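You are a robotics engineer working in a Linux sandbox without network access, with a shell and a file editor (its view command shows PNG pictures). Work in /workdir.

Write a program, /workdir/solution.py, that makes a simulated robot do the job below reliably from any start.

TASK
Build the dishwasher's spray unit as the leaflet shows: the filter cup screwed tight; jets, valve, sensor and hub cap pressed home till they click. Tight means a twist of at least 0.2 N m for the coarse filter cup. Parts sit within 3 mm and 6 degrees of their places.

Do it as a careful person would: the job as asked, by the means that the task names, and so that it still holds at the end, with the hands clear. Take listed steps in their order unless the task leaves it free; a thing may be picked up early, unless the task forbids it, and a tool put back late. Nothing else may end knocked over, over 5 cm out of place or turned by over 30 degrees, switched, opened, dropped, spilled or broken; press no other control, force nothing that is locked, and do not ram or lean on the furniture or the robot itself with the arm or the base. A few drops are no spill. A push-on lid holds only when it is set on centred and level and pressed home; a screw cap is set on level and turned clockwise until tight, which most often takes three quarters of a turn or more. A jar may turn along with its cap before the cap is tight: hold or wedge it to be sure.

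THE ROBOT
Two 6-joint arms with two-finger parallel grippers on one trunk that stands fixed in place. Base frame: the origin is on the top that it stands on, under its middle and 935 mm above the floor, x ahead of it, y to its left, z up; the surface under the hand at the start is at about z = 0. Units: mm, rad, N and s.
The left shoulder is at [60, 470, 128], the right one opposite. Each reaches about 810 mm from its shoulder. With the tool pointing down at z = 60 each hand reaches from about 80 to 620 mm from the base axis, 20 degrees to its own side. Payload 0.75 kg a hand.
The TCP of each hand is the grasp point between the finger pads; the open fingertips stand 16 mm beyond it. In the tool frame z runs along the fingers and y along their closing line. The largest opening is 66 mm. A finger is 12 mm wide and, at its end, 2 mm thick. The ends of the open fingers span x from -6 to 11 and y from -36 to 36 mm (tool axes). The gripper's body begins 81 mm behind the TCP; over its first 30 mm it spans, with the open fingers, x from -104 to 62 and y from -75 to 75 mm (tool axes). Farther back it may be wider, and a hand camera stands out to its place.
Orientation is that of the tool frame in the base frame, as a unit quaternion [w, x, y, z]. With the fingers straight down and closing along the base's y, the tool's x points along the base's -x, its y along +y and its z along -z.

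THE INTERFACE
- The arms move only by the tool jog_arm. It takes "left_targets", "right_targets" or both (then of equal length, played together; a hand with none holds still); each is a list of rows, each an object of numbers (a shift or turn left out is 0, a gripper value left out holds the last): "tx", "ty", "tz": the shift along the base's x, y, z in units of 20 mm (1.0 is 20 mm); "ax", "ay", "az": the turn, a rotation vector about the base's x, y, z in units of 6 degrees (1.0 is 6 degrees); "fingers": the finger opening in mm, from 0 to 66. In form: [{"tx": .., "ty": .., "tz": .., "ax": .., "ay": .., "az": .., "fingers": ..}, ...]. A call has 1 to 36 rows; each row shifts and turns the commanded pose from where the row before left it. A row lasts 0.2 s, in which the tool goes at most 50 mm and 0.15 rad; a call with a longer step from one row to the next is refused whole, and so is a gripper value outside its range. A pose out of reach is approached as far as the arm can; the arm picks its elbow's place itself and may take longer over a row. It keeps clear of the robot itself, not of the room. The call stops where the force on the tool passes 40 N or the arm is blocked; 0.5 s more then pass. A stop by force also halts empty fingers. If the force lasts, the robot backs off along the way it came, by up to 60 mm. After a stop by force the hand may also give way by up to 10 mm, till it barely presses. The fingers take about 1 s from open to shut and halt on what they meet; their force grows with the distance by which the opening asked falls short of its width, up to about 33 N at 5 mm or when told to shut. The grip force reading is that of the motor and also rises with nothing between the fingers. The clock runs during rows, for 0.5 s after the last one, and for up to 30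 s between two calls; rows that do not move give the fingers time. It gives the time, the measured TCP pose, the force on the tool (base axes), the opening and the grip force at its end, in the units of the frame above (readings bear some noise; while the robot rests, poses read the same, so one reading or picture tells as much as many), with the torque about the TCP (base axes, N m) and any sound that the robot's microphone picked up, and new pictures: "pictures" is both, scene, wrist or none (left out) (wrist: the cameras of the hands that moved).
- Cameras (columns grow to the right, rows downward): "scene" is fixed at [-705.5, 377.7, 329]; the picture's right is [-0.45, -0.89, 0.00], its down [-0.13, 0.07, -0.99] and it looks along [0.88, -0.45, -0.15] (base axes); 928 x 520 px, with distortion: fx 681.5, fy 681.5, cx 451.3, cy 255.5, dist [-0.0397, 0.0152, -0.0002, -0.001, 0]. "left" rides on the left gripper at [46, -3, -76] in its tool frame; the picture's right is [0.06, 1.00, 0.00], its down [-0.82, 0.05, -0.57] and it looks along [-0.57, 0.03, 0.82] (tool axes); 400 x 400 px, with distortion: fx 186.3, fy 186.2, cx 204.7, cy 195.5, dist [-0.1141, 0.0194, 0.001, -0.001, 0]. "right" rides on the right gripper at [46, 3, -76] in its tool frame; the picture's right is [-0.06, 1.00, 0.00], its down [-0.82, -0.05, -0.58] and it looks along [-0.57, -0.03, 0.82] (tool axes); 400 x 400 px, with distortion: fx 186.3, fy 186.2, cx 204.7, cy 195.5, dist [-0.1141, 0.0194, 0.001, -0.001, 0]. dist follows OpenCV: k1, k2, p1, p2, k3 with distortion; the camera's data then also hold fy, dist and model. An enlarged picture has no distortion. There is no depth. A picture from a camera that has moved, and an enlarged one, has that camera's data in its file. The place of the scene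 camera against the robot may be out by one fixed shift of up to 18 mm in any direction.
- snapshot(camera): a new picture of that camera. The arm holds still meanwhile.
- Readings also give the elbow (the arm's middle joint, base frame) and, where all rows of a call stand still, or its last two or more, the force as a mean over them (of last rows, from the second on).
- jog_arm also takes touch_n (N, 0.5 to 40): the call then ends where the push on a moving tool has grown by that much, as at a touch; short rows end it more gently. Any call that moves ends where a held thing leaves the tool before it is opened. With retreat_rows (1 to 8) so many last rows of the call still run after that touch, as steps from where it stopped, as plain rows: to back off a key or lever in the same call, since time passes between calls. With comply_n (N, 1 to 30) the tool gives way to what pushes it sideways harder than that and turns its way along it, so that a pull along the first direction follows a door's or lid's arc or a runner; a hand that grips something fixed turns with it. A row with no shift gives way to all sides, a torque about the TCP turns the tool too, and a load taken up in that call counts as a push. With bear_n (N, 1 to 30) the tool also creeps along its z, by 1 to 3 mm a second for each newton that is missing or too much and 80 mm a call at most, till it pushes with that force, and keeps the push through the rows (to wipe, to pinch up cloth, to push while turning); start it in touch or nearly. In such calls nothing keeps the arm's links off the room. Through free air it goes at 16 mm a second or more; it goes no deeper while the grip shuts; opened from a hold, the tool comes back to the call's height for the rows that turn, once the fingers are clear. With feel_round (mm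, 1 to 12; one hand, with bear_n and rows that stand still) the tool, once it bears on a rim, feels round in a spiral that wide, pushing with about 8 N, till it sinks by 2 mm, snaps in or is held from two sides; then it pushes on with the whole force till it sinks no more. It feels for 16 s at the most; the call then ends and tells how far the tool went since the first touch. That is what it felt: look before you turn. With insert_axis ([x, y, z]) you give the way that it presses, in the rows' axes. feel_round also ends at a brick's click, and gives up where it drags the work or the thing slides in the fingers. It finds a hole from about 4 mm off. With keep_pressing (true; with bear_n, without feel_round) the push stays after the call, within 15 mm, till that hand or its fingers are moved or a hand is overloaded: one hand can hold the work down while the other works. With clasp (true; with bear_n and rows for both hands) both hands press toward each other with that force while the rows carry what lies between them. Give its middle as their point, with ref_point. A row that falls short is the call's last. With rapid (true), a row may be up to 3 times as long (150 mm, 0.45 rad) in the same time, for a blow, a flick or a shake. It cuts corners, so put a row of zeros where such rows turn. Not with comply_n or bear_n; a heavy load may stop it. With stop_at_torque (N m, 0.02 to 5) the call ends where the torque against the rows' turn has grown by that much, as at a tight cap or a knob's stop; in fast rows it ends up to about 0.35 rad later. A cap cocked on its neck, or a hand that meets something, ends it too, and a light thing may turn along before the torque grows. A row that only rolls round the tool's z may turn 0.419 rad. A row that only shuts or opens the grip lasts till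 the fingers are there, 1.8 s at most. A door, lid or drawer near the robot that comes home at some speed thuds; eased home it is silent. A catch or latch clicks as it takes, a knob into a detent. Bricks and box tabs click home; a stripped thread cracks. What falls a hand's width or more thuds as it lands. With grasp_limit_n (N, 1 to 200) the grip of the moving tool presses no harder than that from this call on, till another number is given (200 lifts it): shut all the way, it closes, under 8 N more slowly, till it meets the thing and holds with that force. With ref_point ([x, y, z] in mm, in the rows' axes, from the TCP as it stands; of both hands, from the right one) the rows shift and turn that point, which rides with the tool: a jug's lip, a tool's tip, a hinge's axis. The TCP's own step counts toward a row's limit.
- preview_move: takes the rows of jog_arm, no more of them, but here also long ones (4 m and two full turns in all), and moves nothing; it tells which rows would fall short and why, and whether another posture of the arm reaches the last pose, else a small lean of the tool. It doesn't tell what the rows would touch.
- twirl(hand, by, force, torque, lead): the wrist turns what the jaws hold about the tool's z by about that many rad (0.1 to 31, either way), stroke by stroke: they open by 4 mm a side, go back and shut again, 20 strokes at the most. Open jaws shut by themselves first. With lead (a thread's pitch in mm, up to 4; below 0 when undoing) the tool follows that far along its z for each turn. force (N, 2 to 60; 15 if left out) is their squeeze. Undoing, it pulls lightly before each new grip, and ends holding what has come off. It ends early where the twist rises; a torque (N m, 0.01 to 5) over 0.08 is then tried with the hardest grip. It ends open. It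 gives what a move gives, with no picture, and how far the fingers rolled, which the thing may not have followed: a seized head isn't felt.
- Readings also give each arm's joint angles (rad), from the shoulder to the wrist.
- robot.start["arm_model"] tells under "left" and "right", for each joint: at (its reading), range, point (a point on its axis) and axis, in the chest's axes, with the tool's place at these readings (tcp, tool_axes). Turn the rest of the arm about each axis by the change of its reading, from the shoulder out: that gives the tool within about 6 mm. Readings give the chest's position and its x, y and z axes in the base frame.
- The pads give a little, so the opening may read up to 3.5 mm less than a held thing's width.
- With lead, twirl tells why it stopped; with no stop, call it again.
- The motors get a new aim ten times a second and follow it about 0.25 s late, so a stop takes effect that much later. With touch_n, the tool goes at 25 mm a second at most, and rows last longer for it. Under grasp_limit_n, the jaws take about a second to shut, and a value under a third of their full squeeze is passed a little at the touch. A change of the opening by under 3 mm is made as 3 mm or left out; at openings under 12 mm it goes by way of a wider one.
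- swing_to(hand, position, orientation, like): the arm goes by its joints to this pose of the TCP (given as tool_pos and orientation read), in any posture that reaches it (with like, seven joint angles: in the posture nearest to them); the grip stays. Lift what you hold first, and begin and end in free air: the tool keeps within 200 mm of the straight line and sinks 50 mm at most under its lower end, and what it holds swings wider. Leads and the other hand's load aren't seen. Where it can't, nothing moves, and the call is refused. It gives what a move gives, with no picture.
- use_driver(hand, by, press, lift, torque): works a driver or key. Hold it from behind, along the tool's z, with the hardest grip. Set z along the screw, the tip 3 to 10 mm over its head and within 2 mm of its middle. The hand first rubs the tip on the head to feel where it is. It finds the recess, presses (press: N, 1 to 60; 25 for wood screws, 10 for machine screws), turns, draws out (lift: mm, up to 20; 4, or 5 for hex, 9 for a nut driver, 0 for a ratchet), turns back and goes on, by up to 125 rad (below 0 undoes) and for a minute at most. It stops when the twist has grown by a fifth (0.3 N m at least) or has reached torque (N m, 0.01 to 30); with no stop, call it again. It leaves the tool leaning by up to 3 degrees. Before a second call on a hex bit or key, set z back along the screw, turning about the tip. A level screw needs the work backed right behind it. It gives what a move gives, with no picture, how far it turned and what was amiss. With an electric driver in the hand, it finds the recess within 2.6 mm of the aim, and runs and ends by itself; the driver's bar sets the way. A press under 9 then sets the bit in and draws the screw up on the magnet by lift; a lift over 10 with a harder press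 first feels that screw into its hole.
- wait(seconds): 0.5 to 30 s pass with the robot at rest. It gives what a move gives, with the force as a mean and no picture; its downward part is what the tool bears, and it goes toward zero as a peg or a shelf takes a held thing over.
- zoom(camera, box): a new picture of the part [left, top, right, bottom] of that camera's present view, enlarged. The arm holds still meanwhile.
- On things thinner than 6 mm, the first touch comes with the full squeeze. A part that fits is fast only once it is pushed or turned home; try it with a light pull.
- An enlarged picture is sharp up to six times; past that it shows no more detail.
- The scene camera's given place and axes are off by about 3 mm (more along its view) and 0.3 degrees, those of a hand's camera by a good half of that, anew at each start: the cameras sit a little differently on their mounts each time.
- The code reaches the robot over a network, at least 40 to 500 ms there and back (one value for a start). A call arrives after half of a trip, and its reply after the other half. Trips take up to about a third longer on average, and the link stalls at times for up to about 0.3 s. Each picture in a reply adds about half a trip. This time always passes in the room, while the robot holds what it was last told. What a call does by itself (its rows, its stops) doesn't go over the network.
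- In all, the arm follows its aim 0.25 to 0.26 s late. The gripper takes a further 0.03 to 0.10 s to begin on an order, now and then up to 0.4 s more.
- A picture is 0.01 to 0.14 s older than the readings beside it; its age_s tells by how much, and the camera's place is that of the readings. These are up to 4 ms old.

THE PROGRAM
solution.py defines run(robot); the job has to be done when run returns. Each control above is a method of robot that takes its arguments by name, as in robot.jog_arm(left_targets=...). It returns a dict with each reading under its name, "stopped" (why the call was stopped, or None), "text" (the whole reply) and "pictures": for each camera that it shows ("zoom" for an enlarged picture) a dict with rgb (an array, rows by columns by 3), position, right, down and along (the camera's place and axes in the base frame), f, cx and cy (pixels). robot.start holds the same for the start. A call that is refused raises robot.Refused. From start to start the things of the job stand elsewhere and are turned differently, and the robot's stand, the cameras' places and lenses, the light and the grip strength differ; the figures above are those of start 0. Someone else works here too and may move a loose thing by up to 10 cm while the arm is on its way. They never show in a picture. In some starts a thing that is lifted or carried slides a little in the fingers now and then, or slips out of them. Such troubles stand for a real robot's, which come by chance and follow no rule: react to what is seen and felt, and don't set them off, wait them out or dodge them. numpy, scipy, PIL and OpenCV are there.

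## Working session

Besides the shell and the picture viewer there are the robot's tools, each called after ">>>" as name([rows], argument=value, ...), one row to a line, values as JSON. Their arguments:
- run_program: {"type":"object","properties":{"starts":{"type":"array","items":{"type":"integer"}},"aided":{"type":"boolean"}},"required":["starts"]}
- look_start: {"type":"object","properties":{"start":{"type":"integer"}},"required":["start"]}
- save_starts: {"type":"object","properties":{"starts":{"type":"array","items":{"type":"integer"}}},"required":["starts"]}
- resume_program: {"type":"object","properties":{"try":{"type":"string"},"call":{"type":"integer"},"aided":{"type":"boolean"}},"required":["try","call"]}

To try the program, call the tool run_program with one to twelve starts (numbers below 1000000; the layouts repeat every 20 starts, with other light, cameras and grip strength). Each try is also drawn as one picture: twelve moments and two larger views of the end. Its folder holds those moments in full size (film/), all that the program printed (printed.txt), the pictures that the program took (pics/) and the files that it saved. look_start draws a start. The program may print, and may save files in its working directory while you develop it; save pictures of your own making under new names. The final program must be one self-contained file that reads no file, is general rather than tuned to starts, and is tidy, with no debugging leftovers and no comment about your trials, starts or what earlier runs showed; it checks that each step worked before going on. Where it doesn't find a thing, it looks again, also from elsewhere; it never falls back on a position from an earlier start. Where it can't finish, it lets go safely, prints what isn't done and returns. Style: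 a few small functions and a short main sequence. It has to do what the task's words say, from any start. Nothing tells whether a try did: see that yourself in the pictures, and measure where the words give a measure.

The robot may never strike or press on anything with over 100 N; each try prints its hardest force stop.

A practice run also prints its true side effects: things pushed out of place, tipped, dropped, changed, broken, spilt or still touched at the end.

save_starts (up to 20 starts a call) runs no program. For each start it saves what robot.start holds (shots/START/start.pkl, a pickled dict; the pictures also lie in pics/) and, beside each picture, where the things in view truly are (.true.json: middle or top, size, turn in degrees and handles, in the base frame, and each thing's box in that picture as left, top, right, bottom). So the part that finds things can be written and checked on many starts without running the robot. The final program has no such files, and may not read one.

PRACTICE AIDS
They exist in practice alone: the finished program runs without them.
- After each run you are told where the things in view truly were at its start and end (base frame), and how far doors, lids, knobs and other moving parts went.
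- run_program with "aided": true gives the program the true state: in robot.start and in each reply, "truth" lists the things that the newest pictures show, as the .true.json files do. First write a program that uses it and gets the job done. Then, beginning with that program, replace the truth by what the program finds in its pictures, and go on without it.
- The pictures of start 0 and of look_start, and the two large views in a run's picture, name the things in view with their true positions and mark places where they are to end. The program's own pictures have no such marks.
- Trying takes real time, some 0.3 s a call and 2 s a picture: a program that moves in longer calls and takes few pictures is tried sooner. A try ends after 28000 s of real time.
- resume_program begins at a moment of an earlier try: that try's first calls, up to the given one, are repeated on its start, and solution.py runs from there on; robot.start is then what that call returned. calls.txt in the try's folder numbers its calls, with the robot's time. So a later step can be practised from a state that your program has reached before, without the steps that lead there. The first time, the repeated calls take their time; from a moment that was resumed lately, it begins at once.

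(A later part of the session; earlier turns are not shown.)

```bash
cd /workdir; cat src/f_find.py src/g_survey.py
```

```text
# ---------------------------------------------------------------- finding the things

CELL = 2.5
COUNTER = grid(steps(-20, 730, CELL), steps(-720, 560, CELL), [0]).reshape(len(steps(-20, 730, CELL)), -1, 3)


def patch(size):
    return cv2.getStructuringElement(cv2.MORPH_ELLIPSE, (int(size / CELL) | 1,) * 2)


def top_view(views, known, height, tint, floor=0):
    """A map of how much of the tint there is at that height: the median of the views that show each place."""
    layers, places = [], COUNTER + (floor + height) * Z
    bodies = [put(thing.pose, solid.corners()) for thing in known for solid in thing.shape.solids]
    bodies = [corners for corners in bodies if corners[:, 2].max() > floor + 0.5]
    for view in views:
        near = norm(places - view.eye, axis=-1) < 1.8 * view.eye[2]
        pixels = np.full(near.shape + (2,), -1.0)
        pixels[near] = view.pixels(places[near])
        likeness = view.rgb @ tint - 2 * abs(view.rgb @ np.cross(tint, unit(np.ones(3))))
        likeness = np.float32(likeness if tint in (LIGHT, DARK) else np.maximum(likeness, 0))
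        layers.append(np.where(view.sample(pixels, cv2.erode(view.free_of(bodies), None)), view.sample(pixels, likeness), np.inf))
    layers = np.sort(layers, 0)
    shown = np.isfinite(layers).sum(0)
    median = np.take_along_axis(layers, np.maximum(shown[None] - (tint is LIGHT), 0) // 2, 0)[0]
    return np.where(shown, median, np.median(median[shown > 0]))


def spots(bench, views, mark, floor, number, known):
    """The places that look most like the mark, each with its strength."""
    middle, inner, outer, tint = mark
    radii = np.hypot(*np.meshgrid(*[np.arange(-32, 33) * CELL] * 2))
    inside = (radii >= inner) & (radii <= outer)
    around = [radii < inner - 2] * (inner > 0) + [(radii > outer + 1) & (radii < outer + 8)]
    likeness = top_view(views, known, middle[2], tint, floor)
    strength = np.min([cv2.filter2D(likeness, -1, inside / inside.sum() - rest / rest.sum(), borderType=cv2.BORDER_REPLICATE)
                       for rest in around], 0)
    if floor:
        strength *= clearance(COUNTER + floor * Z, [bench.sump]) < 2
    peaks = (strength == cv2.dilate(strength, patch(max(22, outer)))) & (strength > 3)
    peaks[peaks] = cKDTree(bench.clutter).query(COUNTER[peaks] + 25 * Z)[0] > max(8, outer - 30)
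    return sorted(zip(strength[peaks], COUNTER[peaks] + floor * Z), key=lambda spot: -spot[0])[:number]


def resting_poses(shape, place):
    """The ways, unlike in their outline, in which a round part may rest on that place."""
    headings = () if not shape.lies else turns(6) / 2 if shape.disc else turns(20)
    return [shape.resting(place, 0)] + [shape.resting(place, heading, shape.lies) for heading in headings]


def leaning_poses(part):
    """The ways in which a part may lean on something, about where it is taken to be."""
    middle, tilts = pose(part.shape.height / 2 * Z), (0.3, 0.7, 1.1, 1.6) if part.shape.lies else (0.3, 0.7)
    return [Thing(part.shape, part.pose @ middle @ pose(turn=tilt * way) @ inv(middle), part.floor).rested()
            for way in spins(8)[:, :3, 0] for tilt in tilts]


def guesses(bench, views, shape, floor=0, slack=5):
    """Where the shape's marks suggest it: for each such place its strength and the poses it may have there."""
    known = FIXTURES if shape is SUMP else bench.things
    if len(shape.marks) == 1:
        return [(strength, [shape.resting(place, 0)] if shape.blot else resting_poses(shape, place))
                for strength, place in spots(bench, views, shape.marks[0], floor, KIT.count(shape) + 2, known)]
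    marks = [(np.multiply(mark[0], (1, 1, 0)), spots(bench, views, mark, floor, 25, known)) for mark in shape.marks]
    pairs = [(min(s, t), [pose(a, (bearing(b - a) - bearing(second - first)) * Z) @ pose(-first)])
             for (first, ones), (second, others) in combinations(marks, 2)
             for s, a in ones for t, b in others if abs(norm(b - a) - norm(second - first)) < slack + 0.03 * norm(b - a)]
    return sorted(pairs, key=lambda pair: -pair[0])[:4 * shape.spins]


def fallen_guesses(bench, views, shape, floor):
    """Those guesses, and more for a part that may have toppled or may lean on something."""
    guessed = guesses(bench, views, shape, floor)
    if floor and shape is CUP:
        guessed += [(strength, leaning_poses(Thing(shape, poses[0], floor))) for strength, poses in guessed]
    for strength, place in spots(bench, views, shape.blot, 0, 4, bench.things) if shape.blot and not floor else []:
        levels = pose(place) @ spins(20) @ pose(np.multiply(shape.blot[0], (-1, -1, 0)))
        leanings = (frame for level in levels for frame in leaning_poses(Thing(shape, level)))
        guessed.append((strength, resting_poses(shape, place) if shape.lies else list(leanings)))
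    return guessed


def sliding(thing, shift, turn, play=1.0):
    """The doubt of a resting thing's pose: it may have slid and turned; the rest is the camera's own play."""
    if thing.leans:
        return shift, shift, shift, turn, turn, turn
    is_round = thing.shape.spins > 2 and abs(thing.axis[2]) > 0.9
    return shift, shift, 1.5 * play, 0.005 * play, 0.005 * play, 0 if is_round else turn


def best_fit(views, known, shape, poses):
    """The pose, out of these, that is borne out best by three of the views with a good sight of the place."""
    first = Thing(shape, poses[0])
    views = sorted(views, key=lambda view: -unhidden(view, first.points, known).mean() ** 2 / norm(first.middle - view.eye))[:5]

    def refit(view, frame, search):
        return fit(view, Thing(shape, frame), sliding(Thing(shape, frame), search, 0.2, 0.2), search, known)

    reach = 0.3 * (shape.reach if first.leans else shape.width) + 2
    starts = sorted((refit(view, frame, reach) for view in views[:2 + 2 * (len(poses) == 1)] for frame in poses), reverse=True)
    rounds = [sorted(refit(view, start.pose, 4) for view in views)[-3:] for start in starts[:4]]
    return max(Fit(np.mean([found.score for found in fits[fits[0].count == 0:] or fits]), max(fits).pose) for fits in rounds)


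def find_parts(bench, views, shapes, floor=0, suggest=guesses):
    """Adds those of the missing parts of these shapes that the views show resting at that height."""
    for shape in dict.fromkeys(shapes):
        guessed = suggest(bench, views, shape, floor) if bench.lacks(shape) else []
        fits = [(strength, best_fit(views, bench.things, shape, poses))
                for strength, poses in guessed if strength > 0.3 * guessed[0][0]]
        for strength, found in sorted(fits, key=lambda entry: -entry[0] * entry[1].score ** 4 * 0.4 ** bench.mishaps_at(entry[1].pose)):
            part = Thing(shape, found.pose, floor)
            least = 0.42 if shape.disc else 0.65 if part.leans and not shape.lies else 0.5
            is_new = clearance(part.middle[None], bench.things)[0] > 3
            log('.cand', shape.name, float(strength), found.score, part.middle, is_new)
            if found.score > least and is_new and bench.lacks(shape):
                bench.loose.append(part)


def sight_sump(view, guess):
    sump, found = view.hand.bench.sump, Fit(0, guess)
    for doubt, search in ((10, 10, 10, 0.05, 0.05, 0.1), 25), ((20, 20, 20, 0.1, 0.1, 0.1), 0):
        load = [Thing(part.shape, found.pose @ inv(sump.pose) @ part.pose) for part in sump.family()[1:]] if sump else []
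        found = fit(view, Thing(SUMP, found.pose), doubt, search, load)
    return found


def sump_fits(bench, views):
    return (sight_sump(view, poses[0]) for view in views for _, poses in guesses(bench, [view], SUMP, slack=9))


def find_sump(bench, views):
    """The sump's rough pose, from views that need not agree with each other."""
    fits = [*sump_fits(bench, views), *(sight_sump(view, bench.sump.pose) for view in views if bench.sump)]
    best = max(fits, key=lambda found: found.count * found.score ** 4, default=Fit())
    if best.score < 0.5:
        raise Trouble('the sump is not to be seen')
    return Thing(SUMP, best.pose).rested()


def find_clutter(views, known):
    """Points on the large light things about: a flared wire basket, and boards that lie or lean back."""
    light = top_view(views, known, 10, LIGHT)
    light *= (clearance(COUNTER, known) > 12) / np.median(light)
    filled = cv2.morphologyEx(np.uint8(light > 1.7), cv2.MORPH_CLOSE, patch(40))
    cv2.drawContours(filled, cv2.findContours(filled, cv2.RETR_EXTERNAL, cv2.CHAIN_APPROX_SIMPLE)[0], -1, 1, cv2.FILLED)
    large = filled & cv2.dilate(cv2.erode(filled, patch(140)), patch(200))
    solid = cv2.morphologyEx(np.uint8(light > 1.5), cv2.MORPH_OPEN, patch(25))
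    basket = large & (cv2.blur(large * (solid - 0.33), (81, 81)) < 0)
    slopes = 1.6 * CELL * cv2.distanceTransform(large - basket, cv2.DIST_L2, 3)
    inside = cv2.erode(large, patch(10))
    basket, heights = inside & cv2.dilate(basket, patch(160)), inside * np.maximum(slopes, 30)
    layers = [(z, (heights >= z) | cv2.dilate(basket, patch(0.27 * z)) * (z < 125)) for z in range(25, 270, 16)]
    lines = (np.indices(large.shape) % 4 == 0).sum(0)
    return np.vstack([COUNTER[layer * lines > cv2.erode(layer, None)] + z * Z for z, layer in layers])


# ---------------------------------------------------------------- looking

STATIONS = ((240, 500), (380, 470), (470, 370), (440, 190), (360, 90), (250, 90), (140, 140), (190, 300))


def look_from(hand, tools):
    """The view from the first of these poses that the hand can take, if there is one."""
    space = Space(hand)
    for tool, cost in zip(tools, strain(hand.side, np.array(tools))):
        if cost < 4 and space.leeway(tool, 66) > 20:
            with suppress(NoRoom):
                travel(hand, tool, 66)
                return [hand.look()]
    return []


def overview(bench, heading):
    """Views of the whole counter from above."""
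    return [view for hand in bench.hands for x, y in STATIONS
            for view in look_from(hand, [pose((x, -y * hand.side, z)) @ attitude(heading * hand.side) for z in (220, 190)])]


def orbit(hand, centre):
    """Views of that point with the wrist in many postures."""
    outward, views = unit((centre - shoulder(hand.side)) * (1, 1, 0)), []
    for heading, tilt in ((150, -25), (120, -45), (60, -25), (10, -25), (0, 0), (-60, -5), (-100, -30), (-150, -45)):
        facing = attitude(bearing(outward) + heading * DEG, tilt * DEG) @ pose((28, 0, -158))
        views += look_from(hand, [pose(centre - back * outward) @ facing for back in range(0, 260, 20)])
    return views


def survey(bench, heading):
    """Finds the sump, measures the arms' errors on it, and then finds all else."""
    views = overview(bench, heading)
    bench.first_views = bench.first_views or views
    sump = find_sump(bench, views)
    near_views = [view for hand in bench.hands[::-1] for view in orbit(hand, put(sump, (25, 0, 60)))]
    sightings = [(view, found) for view in views + near_views if (found := sight_sump(view, sump)).is_sure]
    log('sightings', [view.hand.name[0] + '%d' % (found.score * 100) for view, found in sightings])
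    if any(sum(view.hand is hand for view, _ in sightings) < 5 for hand in bench.hands):
        raise Trouble('the sump is not seen well enough')
    bench.sump = Thing(SUMP, calibrate(bench.hands, sightings, sump), is_home=True)
    log('sump', g6(np.eye(4), bench.sump.pose), [hand.errors[:6] / DEG for hand in bench.hands])
    first_views, views = ([view.hand.view(*view.source) for view in some] for some in (bench.first_views, views + near_views))
    bench.site = next((found for found in sump_fits(bench, first_views) if found.is_sure), bench.sump).pose[:3, 3]
    for heading in 0.8, -0.8, None:
        bench.clutter = UNSEEN
        find_parts(bench, views, [ARM])
        bench.clutter = find_clutter(views, bench.things)
        find_parts(bench, views, KIT)
        log('found', len(bench.loose), draw_map(bench, views))
        if heading is None or not any(map(bench.lacks, KIT)):
            break
        views += overview(bench, heading)


def search(bench, heading):
    """Looks how the sump and the spray arm on it stand now, and for the missing parts, on the counter and on the sump."""
    views, arm = overview(bench, heading), bench.fitted(ARM)
    sump = find_sump(bench, views)
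    log('sump again', g6(bench.sump.pose, sump))
    if abs(put(sump, SUMP.corners) - put(bench.sump.pose, SUMP.corners)).max() > 6:
        bench.sump.move_to(sump)
    if arm:
        poses = [arm.pose @ pose(turn=angle * Z) for angle in steps(-1.5, 1.5, 0.1)]
        found = best_fit(views, bench.besides(*arm.family()), ARM, poses)
        log('arm again', found.score, g6(arm.pose, found.pose))
        arm.move_to(pose(arm.at, bearing(found.pose[:, 0]) * Z))
    for floor in 0, DECK + 1:
        find_parts(bench, views, KIT, floor, fallen_guesses)
    log('found', len(bench.loose), draw_map(bench, views))


def measure(view, thing, doubt, reach=0.0, least=0.33):
    """The pose in which the view shows the thing."""
    found = fit(view, thing, doubt, reach, view.hand.bench.besides(thing))
    log('see', thing.shape.name, found.score, found.count, g6(thing.pose, found.pose))
    if found.score < least or found.count < 24:
        raise Trouble('the %s is not where it was' % thing.shape.name)
    return found.pose


def is_reversed(view, part):
    """Looks for the disc on the end that is taken for the top. Tells whether the other end is the likelier top."""
    shape, top = part.shape, put(part.pose, part.shape.height * Z)
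    if not shape.disc or unit(view.eye - top) @ part.axis < 0.55:
        return False
    pixels, scale = view.pixels(put(part.pose, circle(0, 0, shape.height, shape.disc))), view.scale(top)
    shifts = grid(*[steps(-1.5, 1.5, 0.15) * scale] * 2)
    strength = contrast(view, pixels[:, None] + shifts, unit(pixels - pixels.mean(0)), np.zeros((len(pixels), 3)), 0.25 * scale)
    clearness = np.log(np.median(strength, 0).max() / (np.percentile(strength, 30) + 0.3) + 0.1)
    part.sureness = min(part.sureness + (clearness - 1.07) * (1 if part.is_lying else 3), 1.2)
    log('disc', shape.name, float(clearness), float(part.sureness), 'lying' if part.is_lying else 'up', 'facing', unit(view.eye - top) @ part.axis, crop(view, top))
    return part.sureness < 0


def examine(hand, part):
    """Measures a loose part from close by. Returns its pose as this hand sees it."""
    shape, others = part.shape, hand.bench.besides(part)
    view = hand.look(np.vstack([part.points + offset for offset in circle(0, 0, 0, 9)[::9]]))
    found = fit(view, part, sliding(part, 5, 0.15, 0.6), 8, others)
    if found.score < 0.6:
        poses = [part.pose] + (resting_poses(shape, (*part.middle[:2], part.floor)) if shape.lies else [])
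        found = best_fit([view], others, shape, poses)
    if found.score < 0.6 and not shape.disc:
        found = clearly_better(found, best_fit([view], others, shape, leaning_poses(part)), 0.2)
    rested = Thing(shape, Thing(shape, found.pose, part.floor).rested())
    part.pose = moved(rested.pose, Thing(shape, found.pose).middle - rested.middle)
    hand.bench.loose.remove(part)
    part.pose = seen = measure(view, part, sliding(part, 3, 0.1, 0.1), least=0.47)
    hand.bench.loose.append(part)
    if is_reversed(view, part):
        part.reverse()
    part.pose = part.rested()
    return seen


def in_hand(view, part, others):
    """The fit of a held part. It may have slid, but it counts as tipped only where nothing else fits."""
    axes, lever = view.tool[:3, :3], part.at - put(view.tool, PINCH)
    doubt = np.block([[axes, np.cross(axes.T, lever).T], [0 * axes, axes]]) * (1.5, 1, 1.2, 0.01, 0.015, 0.015)

    def tipped(angle, reach=3):
        start = view.tool @ pose(PINCH, angle * Y) @ pose(-PINCH) @ inv(view.tool) @ part.pose
        return fit(view, Thing(part.shape, start), doubt, reach, others)

    found = clearly_better(tipped(0, 0), tipped(0), 0.05)
    return found if found.score > 0.45 else clearly_better(found, max(tipped(0, 7), *map(tipped, steps(-0.3, 0.3, 0.1))), 0.2)


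def clearly_better(usual, rival, margin):
    return rival if rival.score > usual.score + margin else usual


def check_grasp(hand):
    """Measures how the part sits in the fingers. Tells whether its top is at the end that was taken for it."""
    part, view = hand.held, hand.look(hand.held.points)
    found = in_hand(view, part, hand.bench.besides(part))
    log('see', part.shape.name, found.score, found.count)
    if found.score < 0.3:
        raise Trouble('the %s is not as it was in the fingers' % part.shape.name)
    part.pose = found.pose
    log('  in hand', g6(inv(hand.grasp), inv(view.tool) @ part.pose))
    was_wrong = is_reversed(view, part)
    if was_wrong:
        part.reverse()
        hand.picked_at = hand.picked_at @ part.shape.flip
    hand.grasp = inv(part.pose) @ view.tool
    return not was_wrong


def sticks_in(hand, seat):
    """Whether the seat's part is seen in it or, unless it fits loosely, on its mouth."""
    frame = seat.frame(sight_guide(hand, seat.guide, seat.at))
    perch = up(frame, seat.mouth - 2)
    poses = [frame] + [perch, *perch @ spins(8) @ pose(turn=0.5 * Y)] * (seat.fit != 'loose')
    view = hand.look(np.vstack([put(frame, seat.shape.points) for frame in poses]))
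    found = max(fit(view, Thing(seat.shape, frame), (1, 1, 2, 0.08, 0.08, 0.02), 2, hand.bench.things) for frame in poses)
    log('in seat?', seat.shape.name, found.score, found.count, g6(frame, found.pose))
    return found.score > 0.55


def sight_arm(hand, least):
    """The mounted spray arm's pose as this hand sees it. It may have swung on its hub."""
    arm = hand.bench.fitted(ARM)
    seen = measure(hand.look(), arm, (1.5, 1.5, 1, 0.02, 0.02, 0.08), 10, least)
    arm.move_to(pose(arm.at, bearing(seen[:, 0]) * Z))
    return seen


def sight_guide(hand, shape, spot):
    """The pose of a fitted thing as this hand sees it round that spot of it."""
    bench, guide = hand.bench, hand.bench.fitted(shape)
    if shape is ARM:
        try:
            seen = sight_arm(hand, 0.47)
        except Trouble:     # the hand may hide nearly all of it
            seen = measure(hand.look(put(guide.pose, circle(*spot, 35))), guide, (2, 2, 1, 0.002, 0.002, 0.002), 5, 0.42)
    else:
        is_covered = hand.held and hand.held.shape is STRAINER
        sump = measure(hand.look(), bench.sump, (3, 3, 1.5, 0.004, 0.004, 0.003 if is_covered else 0.04), 8)
        seen = sump @ inv(bench.sump.pose) @ guide.pose
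        bench.sump.move_to(Thing(SUMP, sump).rested())
    view = hand.look(put(seen, circle(*spot, 35)))
    close = clearly_better(*(fit(view, Thing(shape, seen), (shift, shift, 0.8, 0.002, 0.002, 0.002), reach, bench.besides(guide))
                             for shift, reach in ((0.8, 0), (2, 5))), 0.05)
    log('close', shape.name, close.score, close.count, g6(seen, close.pose))
    return close.pose if close.score > 0.4 else seen
```

```bash
cd /workdir; cat src/h_plan.py src/j_main.py src/z_dev.py
```

```text
# ---------------------------------------------------------------- choosing how to take things

RISE = 30     # how far above its work a hand stops to look


@dataclass(eq=False)
class Seat:
    shape: Shape
    guide: Shape        # what the part goes into or onto
    at: tuple           # where its foot comes to rest, in the guide's frame
    mouth: float        # how far above that it first meets the guide
    fit: str = 'loose'  # or 'click', 'tight' or 'screw'
    ledges: tuple = ()  # further heights at which it may catch

    def frame(self, guide_pose):
        """The part's upright pose in this seat."""
        return pose(put(guide_pose, self.at), bearing(guide_pose[:, 0]) * Z)


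# In the leaflet's order.
SEATS = [Seat(SENSOR, SUMP, (*SENSOR_PORT, 45.2), 6.8, 'click'), Seat(VALVE, SUMP, (*VALVE_PORT, 45.2), 6.8, 'click'),
         Seat(TUBE, SUMP, (WELL, 0, 11.7), 32.3), Seat(STRAINER, SUMP, (0, 0, 44.5), 90.5, ledges=(37.5, 14.2)),
         Seat(CUP, TUBE, (0, 0, 4.7), 42.3, 'screw'),
         Seat(SEAL, SUMP, (0, 0, 82), 53, 'tight'), Seat(BEARING, SUMP, (0, 0, 90.3), 44.7), Seat(ARM, SUMP, (0, 0, 100.5), 34.5),
         Seat(THRUST, SUMP, (0, 0, 118.5), 16.5), Seat(CAP, SUMP, (0, 0, 126.5), 8.5, 'click'),
         *(Seat(WASH_JET, ARM, (x, 0, 13), 5.3, 'click') for x in INNER_SOCKETS),
         *(Seat(DRIVE_JET, ARM, (x, 0, 13), 5.3, 'click') for x in END_SOCKETS)]


def next_seats(bench):
    """The free seats for the kind of part that comes next."""
    free = [seat for seat in SEATS if all(thing.seat is not seat for thing in bench.things)]
    return [seat for seat in free if seat.shape is free[0].shape]


def seated(bench, seat, **state):
    """The seat's part as it is to sit."""
    return Thing(seat.shape, seat.frame(bench.fitted(seat.guide).pose), seat=seat, **state)


@dataclass(eq=False)
class Hold:
    hand: Hand
    grasp: np.ndarray     # the tool's pose in the part's frame
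    skew: float = 0       # how far the fingers turn the part as they shut

    def tools(self, thing):
        """The tool poses in which the hold fits the thing where it is."""
        return thing.pose @ spins(thing.shape.spins) @ self.grasp @ pose(PINCH, self.skew * Z) @ pose(-PINCH)


def grasp_at(point, slant, bite, heading=0.0):
    return pose(point) @ attitude(heading, -slant * DEG) @ pose(bite * Z - PINCH)


def grasps(shape):
    """The firm ways to hold a part: from its top, and ever more from its side."""
    firm = [grasp_at(shape.grip, slant, shape.bite - 2.5 * abs(np.sin(2 * slant * DEG)), heading)
            for slant in ((0, 20, 33, 39, 45, 52, 65, 90, 110, -90) if shape.lies else (0, 18, 33))
            for heading in turns(1 + (shape.spins == 1))]
    return firm + [shape.flip @ grasp_at(shape.grip, 45, 2.8)] * bool(shape.disc)


def cramped_holds(hand, shape):
    """More ways to get a peg out of a tight place: with the very fingertips, from end to end, across it or askew."""
    middle = shape.height / 2 * Z
    ways = [(pose(middle, np.pi / 2 * X) @ pose(2.5 * Z - PINCH), 0)]
    ways += [(grasp_at(middle, side * slant, 2.5), skew) for slant in range(50, 131, 10) for side in (1, -1)
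             for skew in (0, 11, -11, 22, -22) if not skew or slant in (70, 90, 110)]
    return [Hold(hand, pose(turn=roll * DEG * Z) @ grasp, skew * DEG) for grasp, skew in ways for roll in (0, 7.5, -7.5)]


def touches(point, leans=(0, 18, 33, 45)):
    """Tool poses in which the fingertips, upright or leaning, touch this point from above."""
    return np.vstack([pose(point) @ spins(16) @ attitude(0, -lean * DEG) @ pose(5 * (lean > 0) * X - PINCH)
                      for lean in leans])


def prop_spot(arm, seat):
    """Where the spray arm is to be held down while a jet is pressed into this seat: at its other end."""
    end = END_SOCKETS[seat.at[0] < 0]
    return end, 0, 32.5 if any(jet.seat.at[0] == end for jet in arm.bears) else 13.5


def prop_pose(hand, seat):
    arm = hand.bench.fitted(ARM)
    return Space(hand).easiest(touches(put(arm.pose, prop_spot(arm, seat)) + 10 * Z), 0, RISE)


def space_at(hand, seat, part):
    """The room for a hand that works at this seat, and what the other hand's help costs: more where the arms cross."""
    if not seat or seat.guide is not ARM:
        return Space(hand, without=[part]), 0
    arm, (prop, cost) = hand.bench.fitted(ARM), prop_pose(hand.other, seat)
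    crossing = hand.side * (put(arm.pose, seat.at) - put(arm.pose, prop_spot(arm, seat)))[1]
    return Space(hand, prop, [part]), cost + max(crossing - 40, 0) / 10


def resting_places(bench, part):
    """The part as it could be set down on the free places of the counter."""
    shape, places = part.shape, grid(steps(110, 470, 45), steps(-360, 360, 45), [0])
    columns = places[:, None] + steps(0, 120, 20)[:, None] * Z
    is_free = Space(bench.hands[0], without=[part]).distance(columns).min(1) > shape.width / 2 + 30
    attitudes = [(0, 0)] + [(heading, shape.lies) for heading in turns(12) if shape.lies]
    return [Thing(shape, shape.resting(place, *angles)) for place in places[is_free] for angles in attitudes
            if shape.spins > 2]


def stays_in_reach(bench, part, place):
    """Whether the part, if left in this place, can still be taken with ease once the spray arm is on."""
    top_works = Thing(TOP_WORKS, bench.sump.pose)
    for hand in bench.hands:
        space = Space(hand, without=[part], extras=[top_works])
        if any(space.easiest(Hold(hand, grasp).tools(place), part.shape.gape(grasp), RISE)[1] < 2.5 for grasp in grasps(part.shape)):
            return True
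    return False


def plan(bench, part, starts, goals):
    """The cheapest chain of holds and resting places that takes the part from one of the starts to one of the goals."""
    holds = [Hold(hand, grasp) for hand in bench.hands for grasp in grasps(part.shape)]
    makeshifts = [hold for hand in bench.hands for hold in cramped_holds(hand, part.shape) if part.shape.disc]
    places, spaces = goals + resting_places(bench, part), cache(lambda hand, seat: space_at(hand, seat, part))
    tickets, reached = count(), set()
    queue = [(0, next(tickets), None, [start]) for start in starts]
    while queue:
        cost, _, unchecked, chain_so_far = heappop(queue)
        last = chain_so_far[-1]
        if last in reached or cost == np.inf:
            continue
        if unchecked:
            hold, place, estimate = unchecked
            space, help_cost = spaces(hold.hand, place.seat)
            rise = RISE + (place.seat.mouth if place.seat else 0)
            cost += help_cost + space.easiest(hold.tools(place), part.shape.gape(hold.grasp), rise)[1] - estimate
            heappush(queue, (cost, next(tickets), None, chain_so_far))
        elif last in goals:
            log('plan', part.shape.name, float(cost), tell(chain_so_far))
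            return chain_so_far
        else:
            reached.add(last)
            for following in set(places if isinstance(last, Hold) else holds + makeshifts * (last in starts)) - reached:
                hold, place = (last, following) if isinstance(last, Hold) else (following, last)
                estimate = strain(hold.hand.side, hold.tools(place)).min()
                detour = 7 * (place not in goals) if following is place else 12 * (hold not in holds) + 12 * abs(hold.skew)
                heappush(queue, (cost + estimate + detour, next(tickets), (hold, place, estimate), chain_so_far + [following]))
    raise NoRoom('no way to take the %s to its place' % part.shape.name)


# ---------------------------------------------------------------- the job

def free_hands(bench):
    """Puts back what a hand still holds, and takes both hands out of the way."""
    for hand in bench.hands:
        if hand.held and not holds(hand, hand.held.shape.span(hand.grasp)):
            bench.loose.remove(hand.held)
            hand.held = None
        if not hand.held and hand.opening > 5:
            hand.grip(min(hand.opening + 10, 66))
    first, second = sorted(bench.hands, key=lambda hand: hand.opening < 5)
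    with suppress(Trouble):
        park(first)
    park(second)
    park(first)
    for hand in bench.hands:
        if hand.held:
            travel(hand, up(hand.picked_at @ hand.grasp, RISE))
            set_down(hand, hand.picked_at, hand.held.floor)
            park(hand)


def take_stock(bench, headings):
    """Frees the hands and looks for what is missing: the more setbacks in a row, the less it takes as known."""
    free_hands(bench)
    if not bench.sump:
        survey(bench, next(headings))
    elif bench.setbacks > 1 or any(map(bench.lacks, KIT)):
        if bench.setbacks % 3 == 0:
            bench.loose.clear()
        if bench.setbacks > 1:
            with suppress(Trouble):
                search_seats(bench)
        search(bench, next(headings))


def doubt_clicks(bench):
    """After a pop, the part that went in last and the hub cap have to be pressed again."""
    parts = [part for part in bench.sump.family()[1:] if part.seat.fit == 'click']
    for part in parts[-2:] if len(parts) > 3 else parts[-1:]:
        part.was_home, part.is_home, part.presses = part.was_home or part.is_home, False, 0


def make_way(bench, seat):
    """Does what eases the filling of this seat and of the later ones."""
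    if norm((bench.sump.at - bench.site)[:2]) > 25 and not bench.fitted(SEAL):
        slide_back(bench)
        search(bench, 0)
    if seat.shape is ARM:
        clear_away(bench)
    if seat.guide is ARM and abs(arm_angle(bench)) > 10 * DEG:
        straighten_arm(bench)


def advance(bench):
    """Takes the next step of the leaflet. Tells whether the job is done."""
    if 'pop' in bench.heard:
        doubt_clicks(bench)
    bench.heard, bench.errand = '', None
    unfastened, seats = [part for part in bench.sump.family() if not part.is_home], next_seats(bench)
    log('=== step', checkpoint(bench))
    if unfastened:
        (screw_tight if unfastened[-1].seat.fit == 'screw' else press_home)(bench, unfastened[-1])
    elif seats:
        if bench.setbacks < 5:
            make_way(bench, seats[0])
        bench.site = bench.sump.at
        install(bench, seats)
    else:
        straighten_arm(bench)
        free_hands(bench)
    return not (unfastened or seats or 'pop' in bench.heard)


def give_up(bench):
    for _ in range(3):
        with suppress(Trouble):
            free_hands(bench)
    done = [thing.seat for thing in bench.things if thing.is_home]
    print('Not done:', ', '.join(seat.shape.name for seat in SEATS if seat not in done) or 'turning the spray arm along the sump')


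def run(robot):
    bench, headings = Bench(robot), cycle((0, 0, 0.8, -0.8))
    for _ in range(80):
        try:
            if bench.setbacks or not bench.sump:
                take_stock(bench, headings)
            if advance(bench):
                print('The spray unit is built.')
                return
            bench.setbacks = bench.daring = 0
        except (Trouble, robot.Refused) as trouble:
            log('TROUBLE', trouble)
            print('Setback:', trouble)
            if bench.errand:
                bench.errand[0].mishaps.append(bench.errand[1])
            bench.daring = min(bench.daring + 9 * isinstance(trouble, NoRoom), 27)
            bench.setbacks += 1
            if bench.setbacks > 7:
                break
    give_up(bench)


# ================================================================ DEV ONLY
import os as _os, pickle as _pickle, time as _time, traceback as _tb
np.set_printoptions(precision=1, suppress=True, linewidth=200)
class _Dev:
    file = None; n = 0; clock = 0; calls = []
def log(*a):
    if _Dev.file is None: _Dev.file = open('log.txt', 'w')
    _Dev.file.write('%4d %6.1f ' % (_Dev.n, _Dev.clock) + ' '.join('%.2f' % x if isinstance(x, float) else str(x) for x in a) + '\n'); _Dev.file.flush()
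def g6(a, b): return gap(a, b) * np.repeat((1, 1 / DEG), 3)
class _Spy:
    def __init__(s, robot): s.robot, s.start, s.Refused, s.last = robot, robot.start, robot.Refused, dict(robot.start)
    def __getattr__(s, name):
        def f(**kw):
            try: r = getattr(s.robot, name)(**kw)
            except s.Refused as e:
                log('REFUSED', name, e); raise
            _Dev.n += 1; s.last.update(r); _Dev.clock = s.last['clock']
            odd = [l for l in r['text'].split('\n') if not l.startswith(('left', 'right', 'clock', 'chest', 'head', 'taken', 'stops so far')) and 'times; it has' not in l]
            if odd or r['stopped']: log('   *', name, r['stopped'] or '', ' | '.join(odd)[:400])
            _Dev.calls.append((name, kw, {k: v for k, v in r.items() if k not in ('pictures', 'text')}))
            return r
        return f
_look = Hand.look
def _look2(self, *a, **k):
    v = _look(self, *a, **k); v.n = _Dev.n; p, q, op = v.source
    _Dev.calls[-1][2]['view'] = dict(pic={k: x for k, x in p.items() if k != 'rgb'}, camera=v.camera, tool=v.tool, q=q, op=op, hand=self.name, fits=[])
    cv2.imwrite('v%04d.png' % v.n, p['rgb'][..., ::-1]); return v
Hand.look = _look2
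_glide = Hand.glide
def _glide2(self, target, *a, **k):
    b = self.joints; lead = self.lead.copy(); r = _glide(self, target, *a, **k)
    _Dev.calls[-1][2]['glide'] = dict(hand=self.name, before=b, want=self.joints_at(target), got=self.joints, lead=lead, miss=g6(target, self.tool), caller=_tb.extract_stack()[-2].name); return r
Hand.glide = _glide2
_fit = fit
def fit(view, thing, doubt, search=0.0, others=()):
    F = _fit(view, thing, doubt, search, others)
    if hasattr(view, 'n'): _Dev.calls[view.n - 1][2]['view']['fits'].append((thing.shape.name, thing.pose, doubt, search, F.pose, F.score, F.count, [(o.shape.name, o.pose) for o in others]))
    return F
def tell(chain):
    return ' > '.join('%s%d' % (n.hand.name[0].upper() + 'e' * int(abs(n.grasp[2, 1]) > .5), round(np.arccos(-np.clip(n.grasp[2, 2], -1, 1)) / DEG)) if isinstance(n, Hold) else
                      'seat%d' % n.seat.at[0] if n.seat else '(%d,%d,%s)' % (*n.middle[:2], '%d' % (bearing(n.axis) / DEG) if n.is_lying else 'up') for n in chain)
def crop(view, top):
    s = int(26 * view.scale(top)); cv2.imwrite('d%04d.png' % _Dev.n, cv2.resize(cv2.getRectSubPix(np.ascontiguousarray(view.source[0]['rgb'][..., ::-1]), (s, s), tuple(map(float, view.pixels(top)))), (96, 96), interpolation=cv2.INTER_AREA)); return ''
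def after(hand, part):
    b = hand.bench; guide = b.fitted(part.seat.guide); v = hand.look(np.vstack([part.points + o for o in circle(0, 0, 0, 8)[::9]]))
    G = fit(v, guide, (1.5, 1.5, 1, .002, .002, .002), 3, [t for t in b.things if t is not guide]); P = part.seat.frame(G.pose); P = max(P @ spins(part.shape.spins), key=lambda f: f[:3, 0] @ part.pose[:3, 0])
    F = max(fit(v, Thing(part.shape, moved(P, np.r_[0, 0, 0, x, y, 0])), (.4, .4, .6, .1, .1, .001) if part.shape.disc else (1, 1, 2, .03, .03, .05), 0, [t for t in b.things if t is not part]) for x, y in ((0, 0), (.1, 0), (-.1, 0), (0, .1), (0, -.1))[:5 if part.shape.disc else 1])
    return '%.2f %d %s guide %.2f %d %s' % (F.score, F.count, g6(P, F.pose), G.score, G.count, g6(guide.pose, G.pose)[:3])
def draw_map(b, V):
    im = cv2.cvtColor(np.clip(top_view(V, [], 10, LIGHT), 0, 255).astype(np.uint8), cv2.COLOR_GRAY2BGR); px = lambda p: ((p[:, :2] - COUNTER[0, 0, :2]) / CELL).round().astype(np.int32)
    u = px(b.clutter); im[u[:, 0], u[:, 1]] = np.c_[255 - b.clutter[:, 2] * .9, 0 * u[:, 0], b.clutter[:, 2] * .9]
    for p in b.things:
        for so in p.shape.solids: cv2.polylines(im, [cv2.convexHull(px(put(p.pose, so.corners()))[:, ::-1].copy())], True, (0, 255, 0))
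    cv2.imwrite('map%04d.png' % _Dev.n, im[::-1, ::-1]); return [s.name for s in dict.fromkeys(KIT) if b.lacks(s)]
def _pack(t): return (t.shape.name, t.pose, t.floor, [_pack(x) for x in t.bears], t.seat and SEATS.index(t.seat) + 1, t.is_home, t.hinge, t.sureness)
def _unpack(d): return Thing(next(s for s in KIT + [SUMP] if s.name == d[0]), d[1], d[2], [_unpack(x) for x in d[3]], SEATS[d[4] - 1] if d[4] else None, d[5], False, *(d[6:] if len(d) > 7 else (None, 0.5 * any(d[6]))))
def checkpoint(b):
    if not _os.path.exists('start.pkl'): _pickle.dump(b.hands[0].robot.start, open('start.pkl', 'wb'))
    _pickle.dump((_pack(b.sump), [_pack(t) for t in b.loose], np.float16(b.clutter), [(h.errors, h.lead, h.aim, h.aim_is_known, h.command) for h in b.hands], {k: v for k, v in b.readings.items() if k != 'pictures'}), open('s%04d.pkl' % _Dev.n, 'wb'))
    return 'cpu %.0f' % _time.process_time()
def restore(b, path):
    s, l, c, hs, rd = _pickle.load(open(path, 'rb')); b.sump, b.loose, b.clutter = _unpack(s), [_unpack(t) for t in l], c.astype(float); b.readings.update(rd); b.site = np.array(globals().get('SITE', b.sump.at), float)
    for h, x in zip(b.hands, hs): h.errors, h.lead, h.aim, h.aim_is_known, h.command = (*x, chain(h.side, x[2])[0])[:5]
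_init = Bench.__init__
def _init2(self, robot):
    path = globals().get('RESUME')
    if path: path = min(path.split(), key=lambda p: abs(_pickle.load(open(p, 'rb'))[4]['clock'] - robot.start['clock']))
    if path: robot.start = _pickle.load(open(_os.path.dirname(path) + '/start.pkl', 'rb')); _Dev.n = _Dev.n0 = int(path[-8:-4]); _Dev.calls += [('', {}, {})] * _Dev.n
    _init(self, robot)
    if path: restore(self, path)
    if globals().get('FORGET') and not next_seats(self)[0].shape.disc: self.loose = [p for p in self.loose if p.shape is not next_seats(self)[0].shape]; self.setbacks = 1
    for t in self.things * bool(path):
        if t.hinge is None: t.hinge = min(self.hands, key=lambda h: norm(h.tool[:3, 3] - t.at)).tool[:3, 1]
Bench.__init__ = _init2
_advance = advance
def advance(b):
    _Dev.steps = getattr(_Dev, 'steps', 0) + 1
    return _Dev.steps > globals().get('STEPS', 999) or _advance(b)
_run = run
def run(robot):
    t = _time.time()
    try: _run(_Spy(robot))
    except Exception:
        log('CRASH', _tb.format_exc())
    finally:
        log('END real %.0f cpu %.0f' % (_time.time() - t, _time.process_time())); _pickle.dump(_Dev.calls, open('calls.pkl', 'wb'))
```

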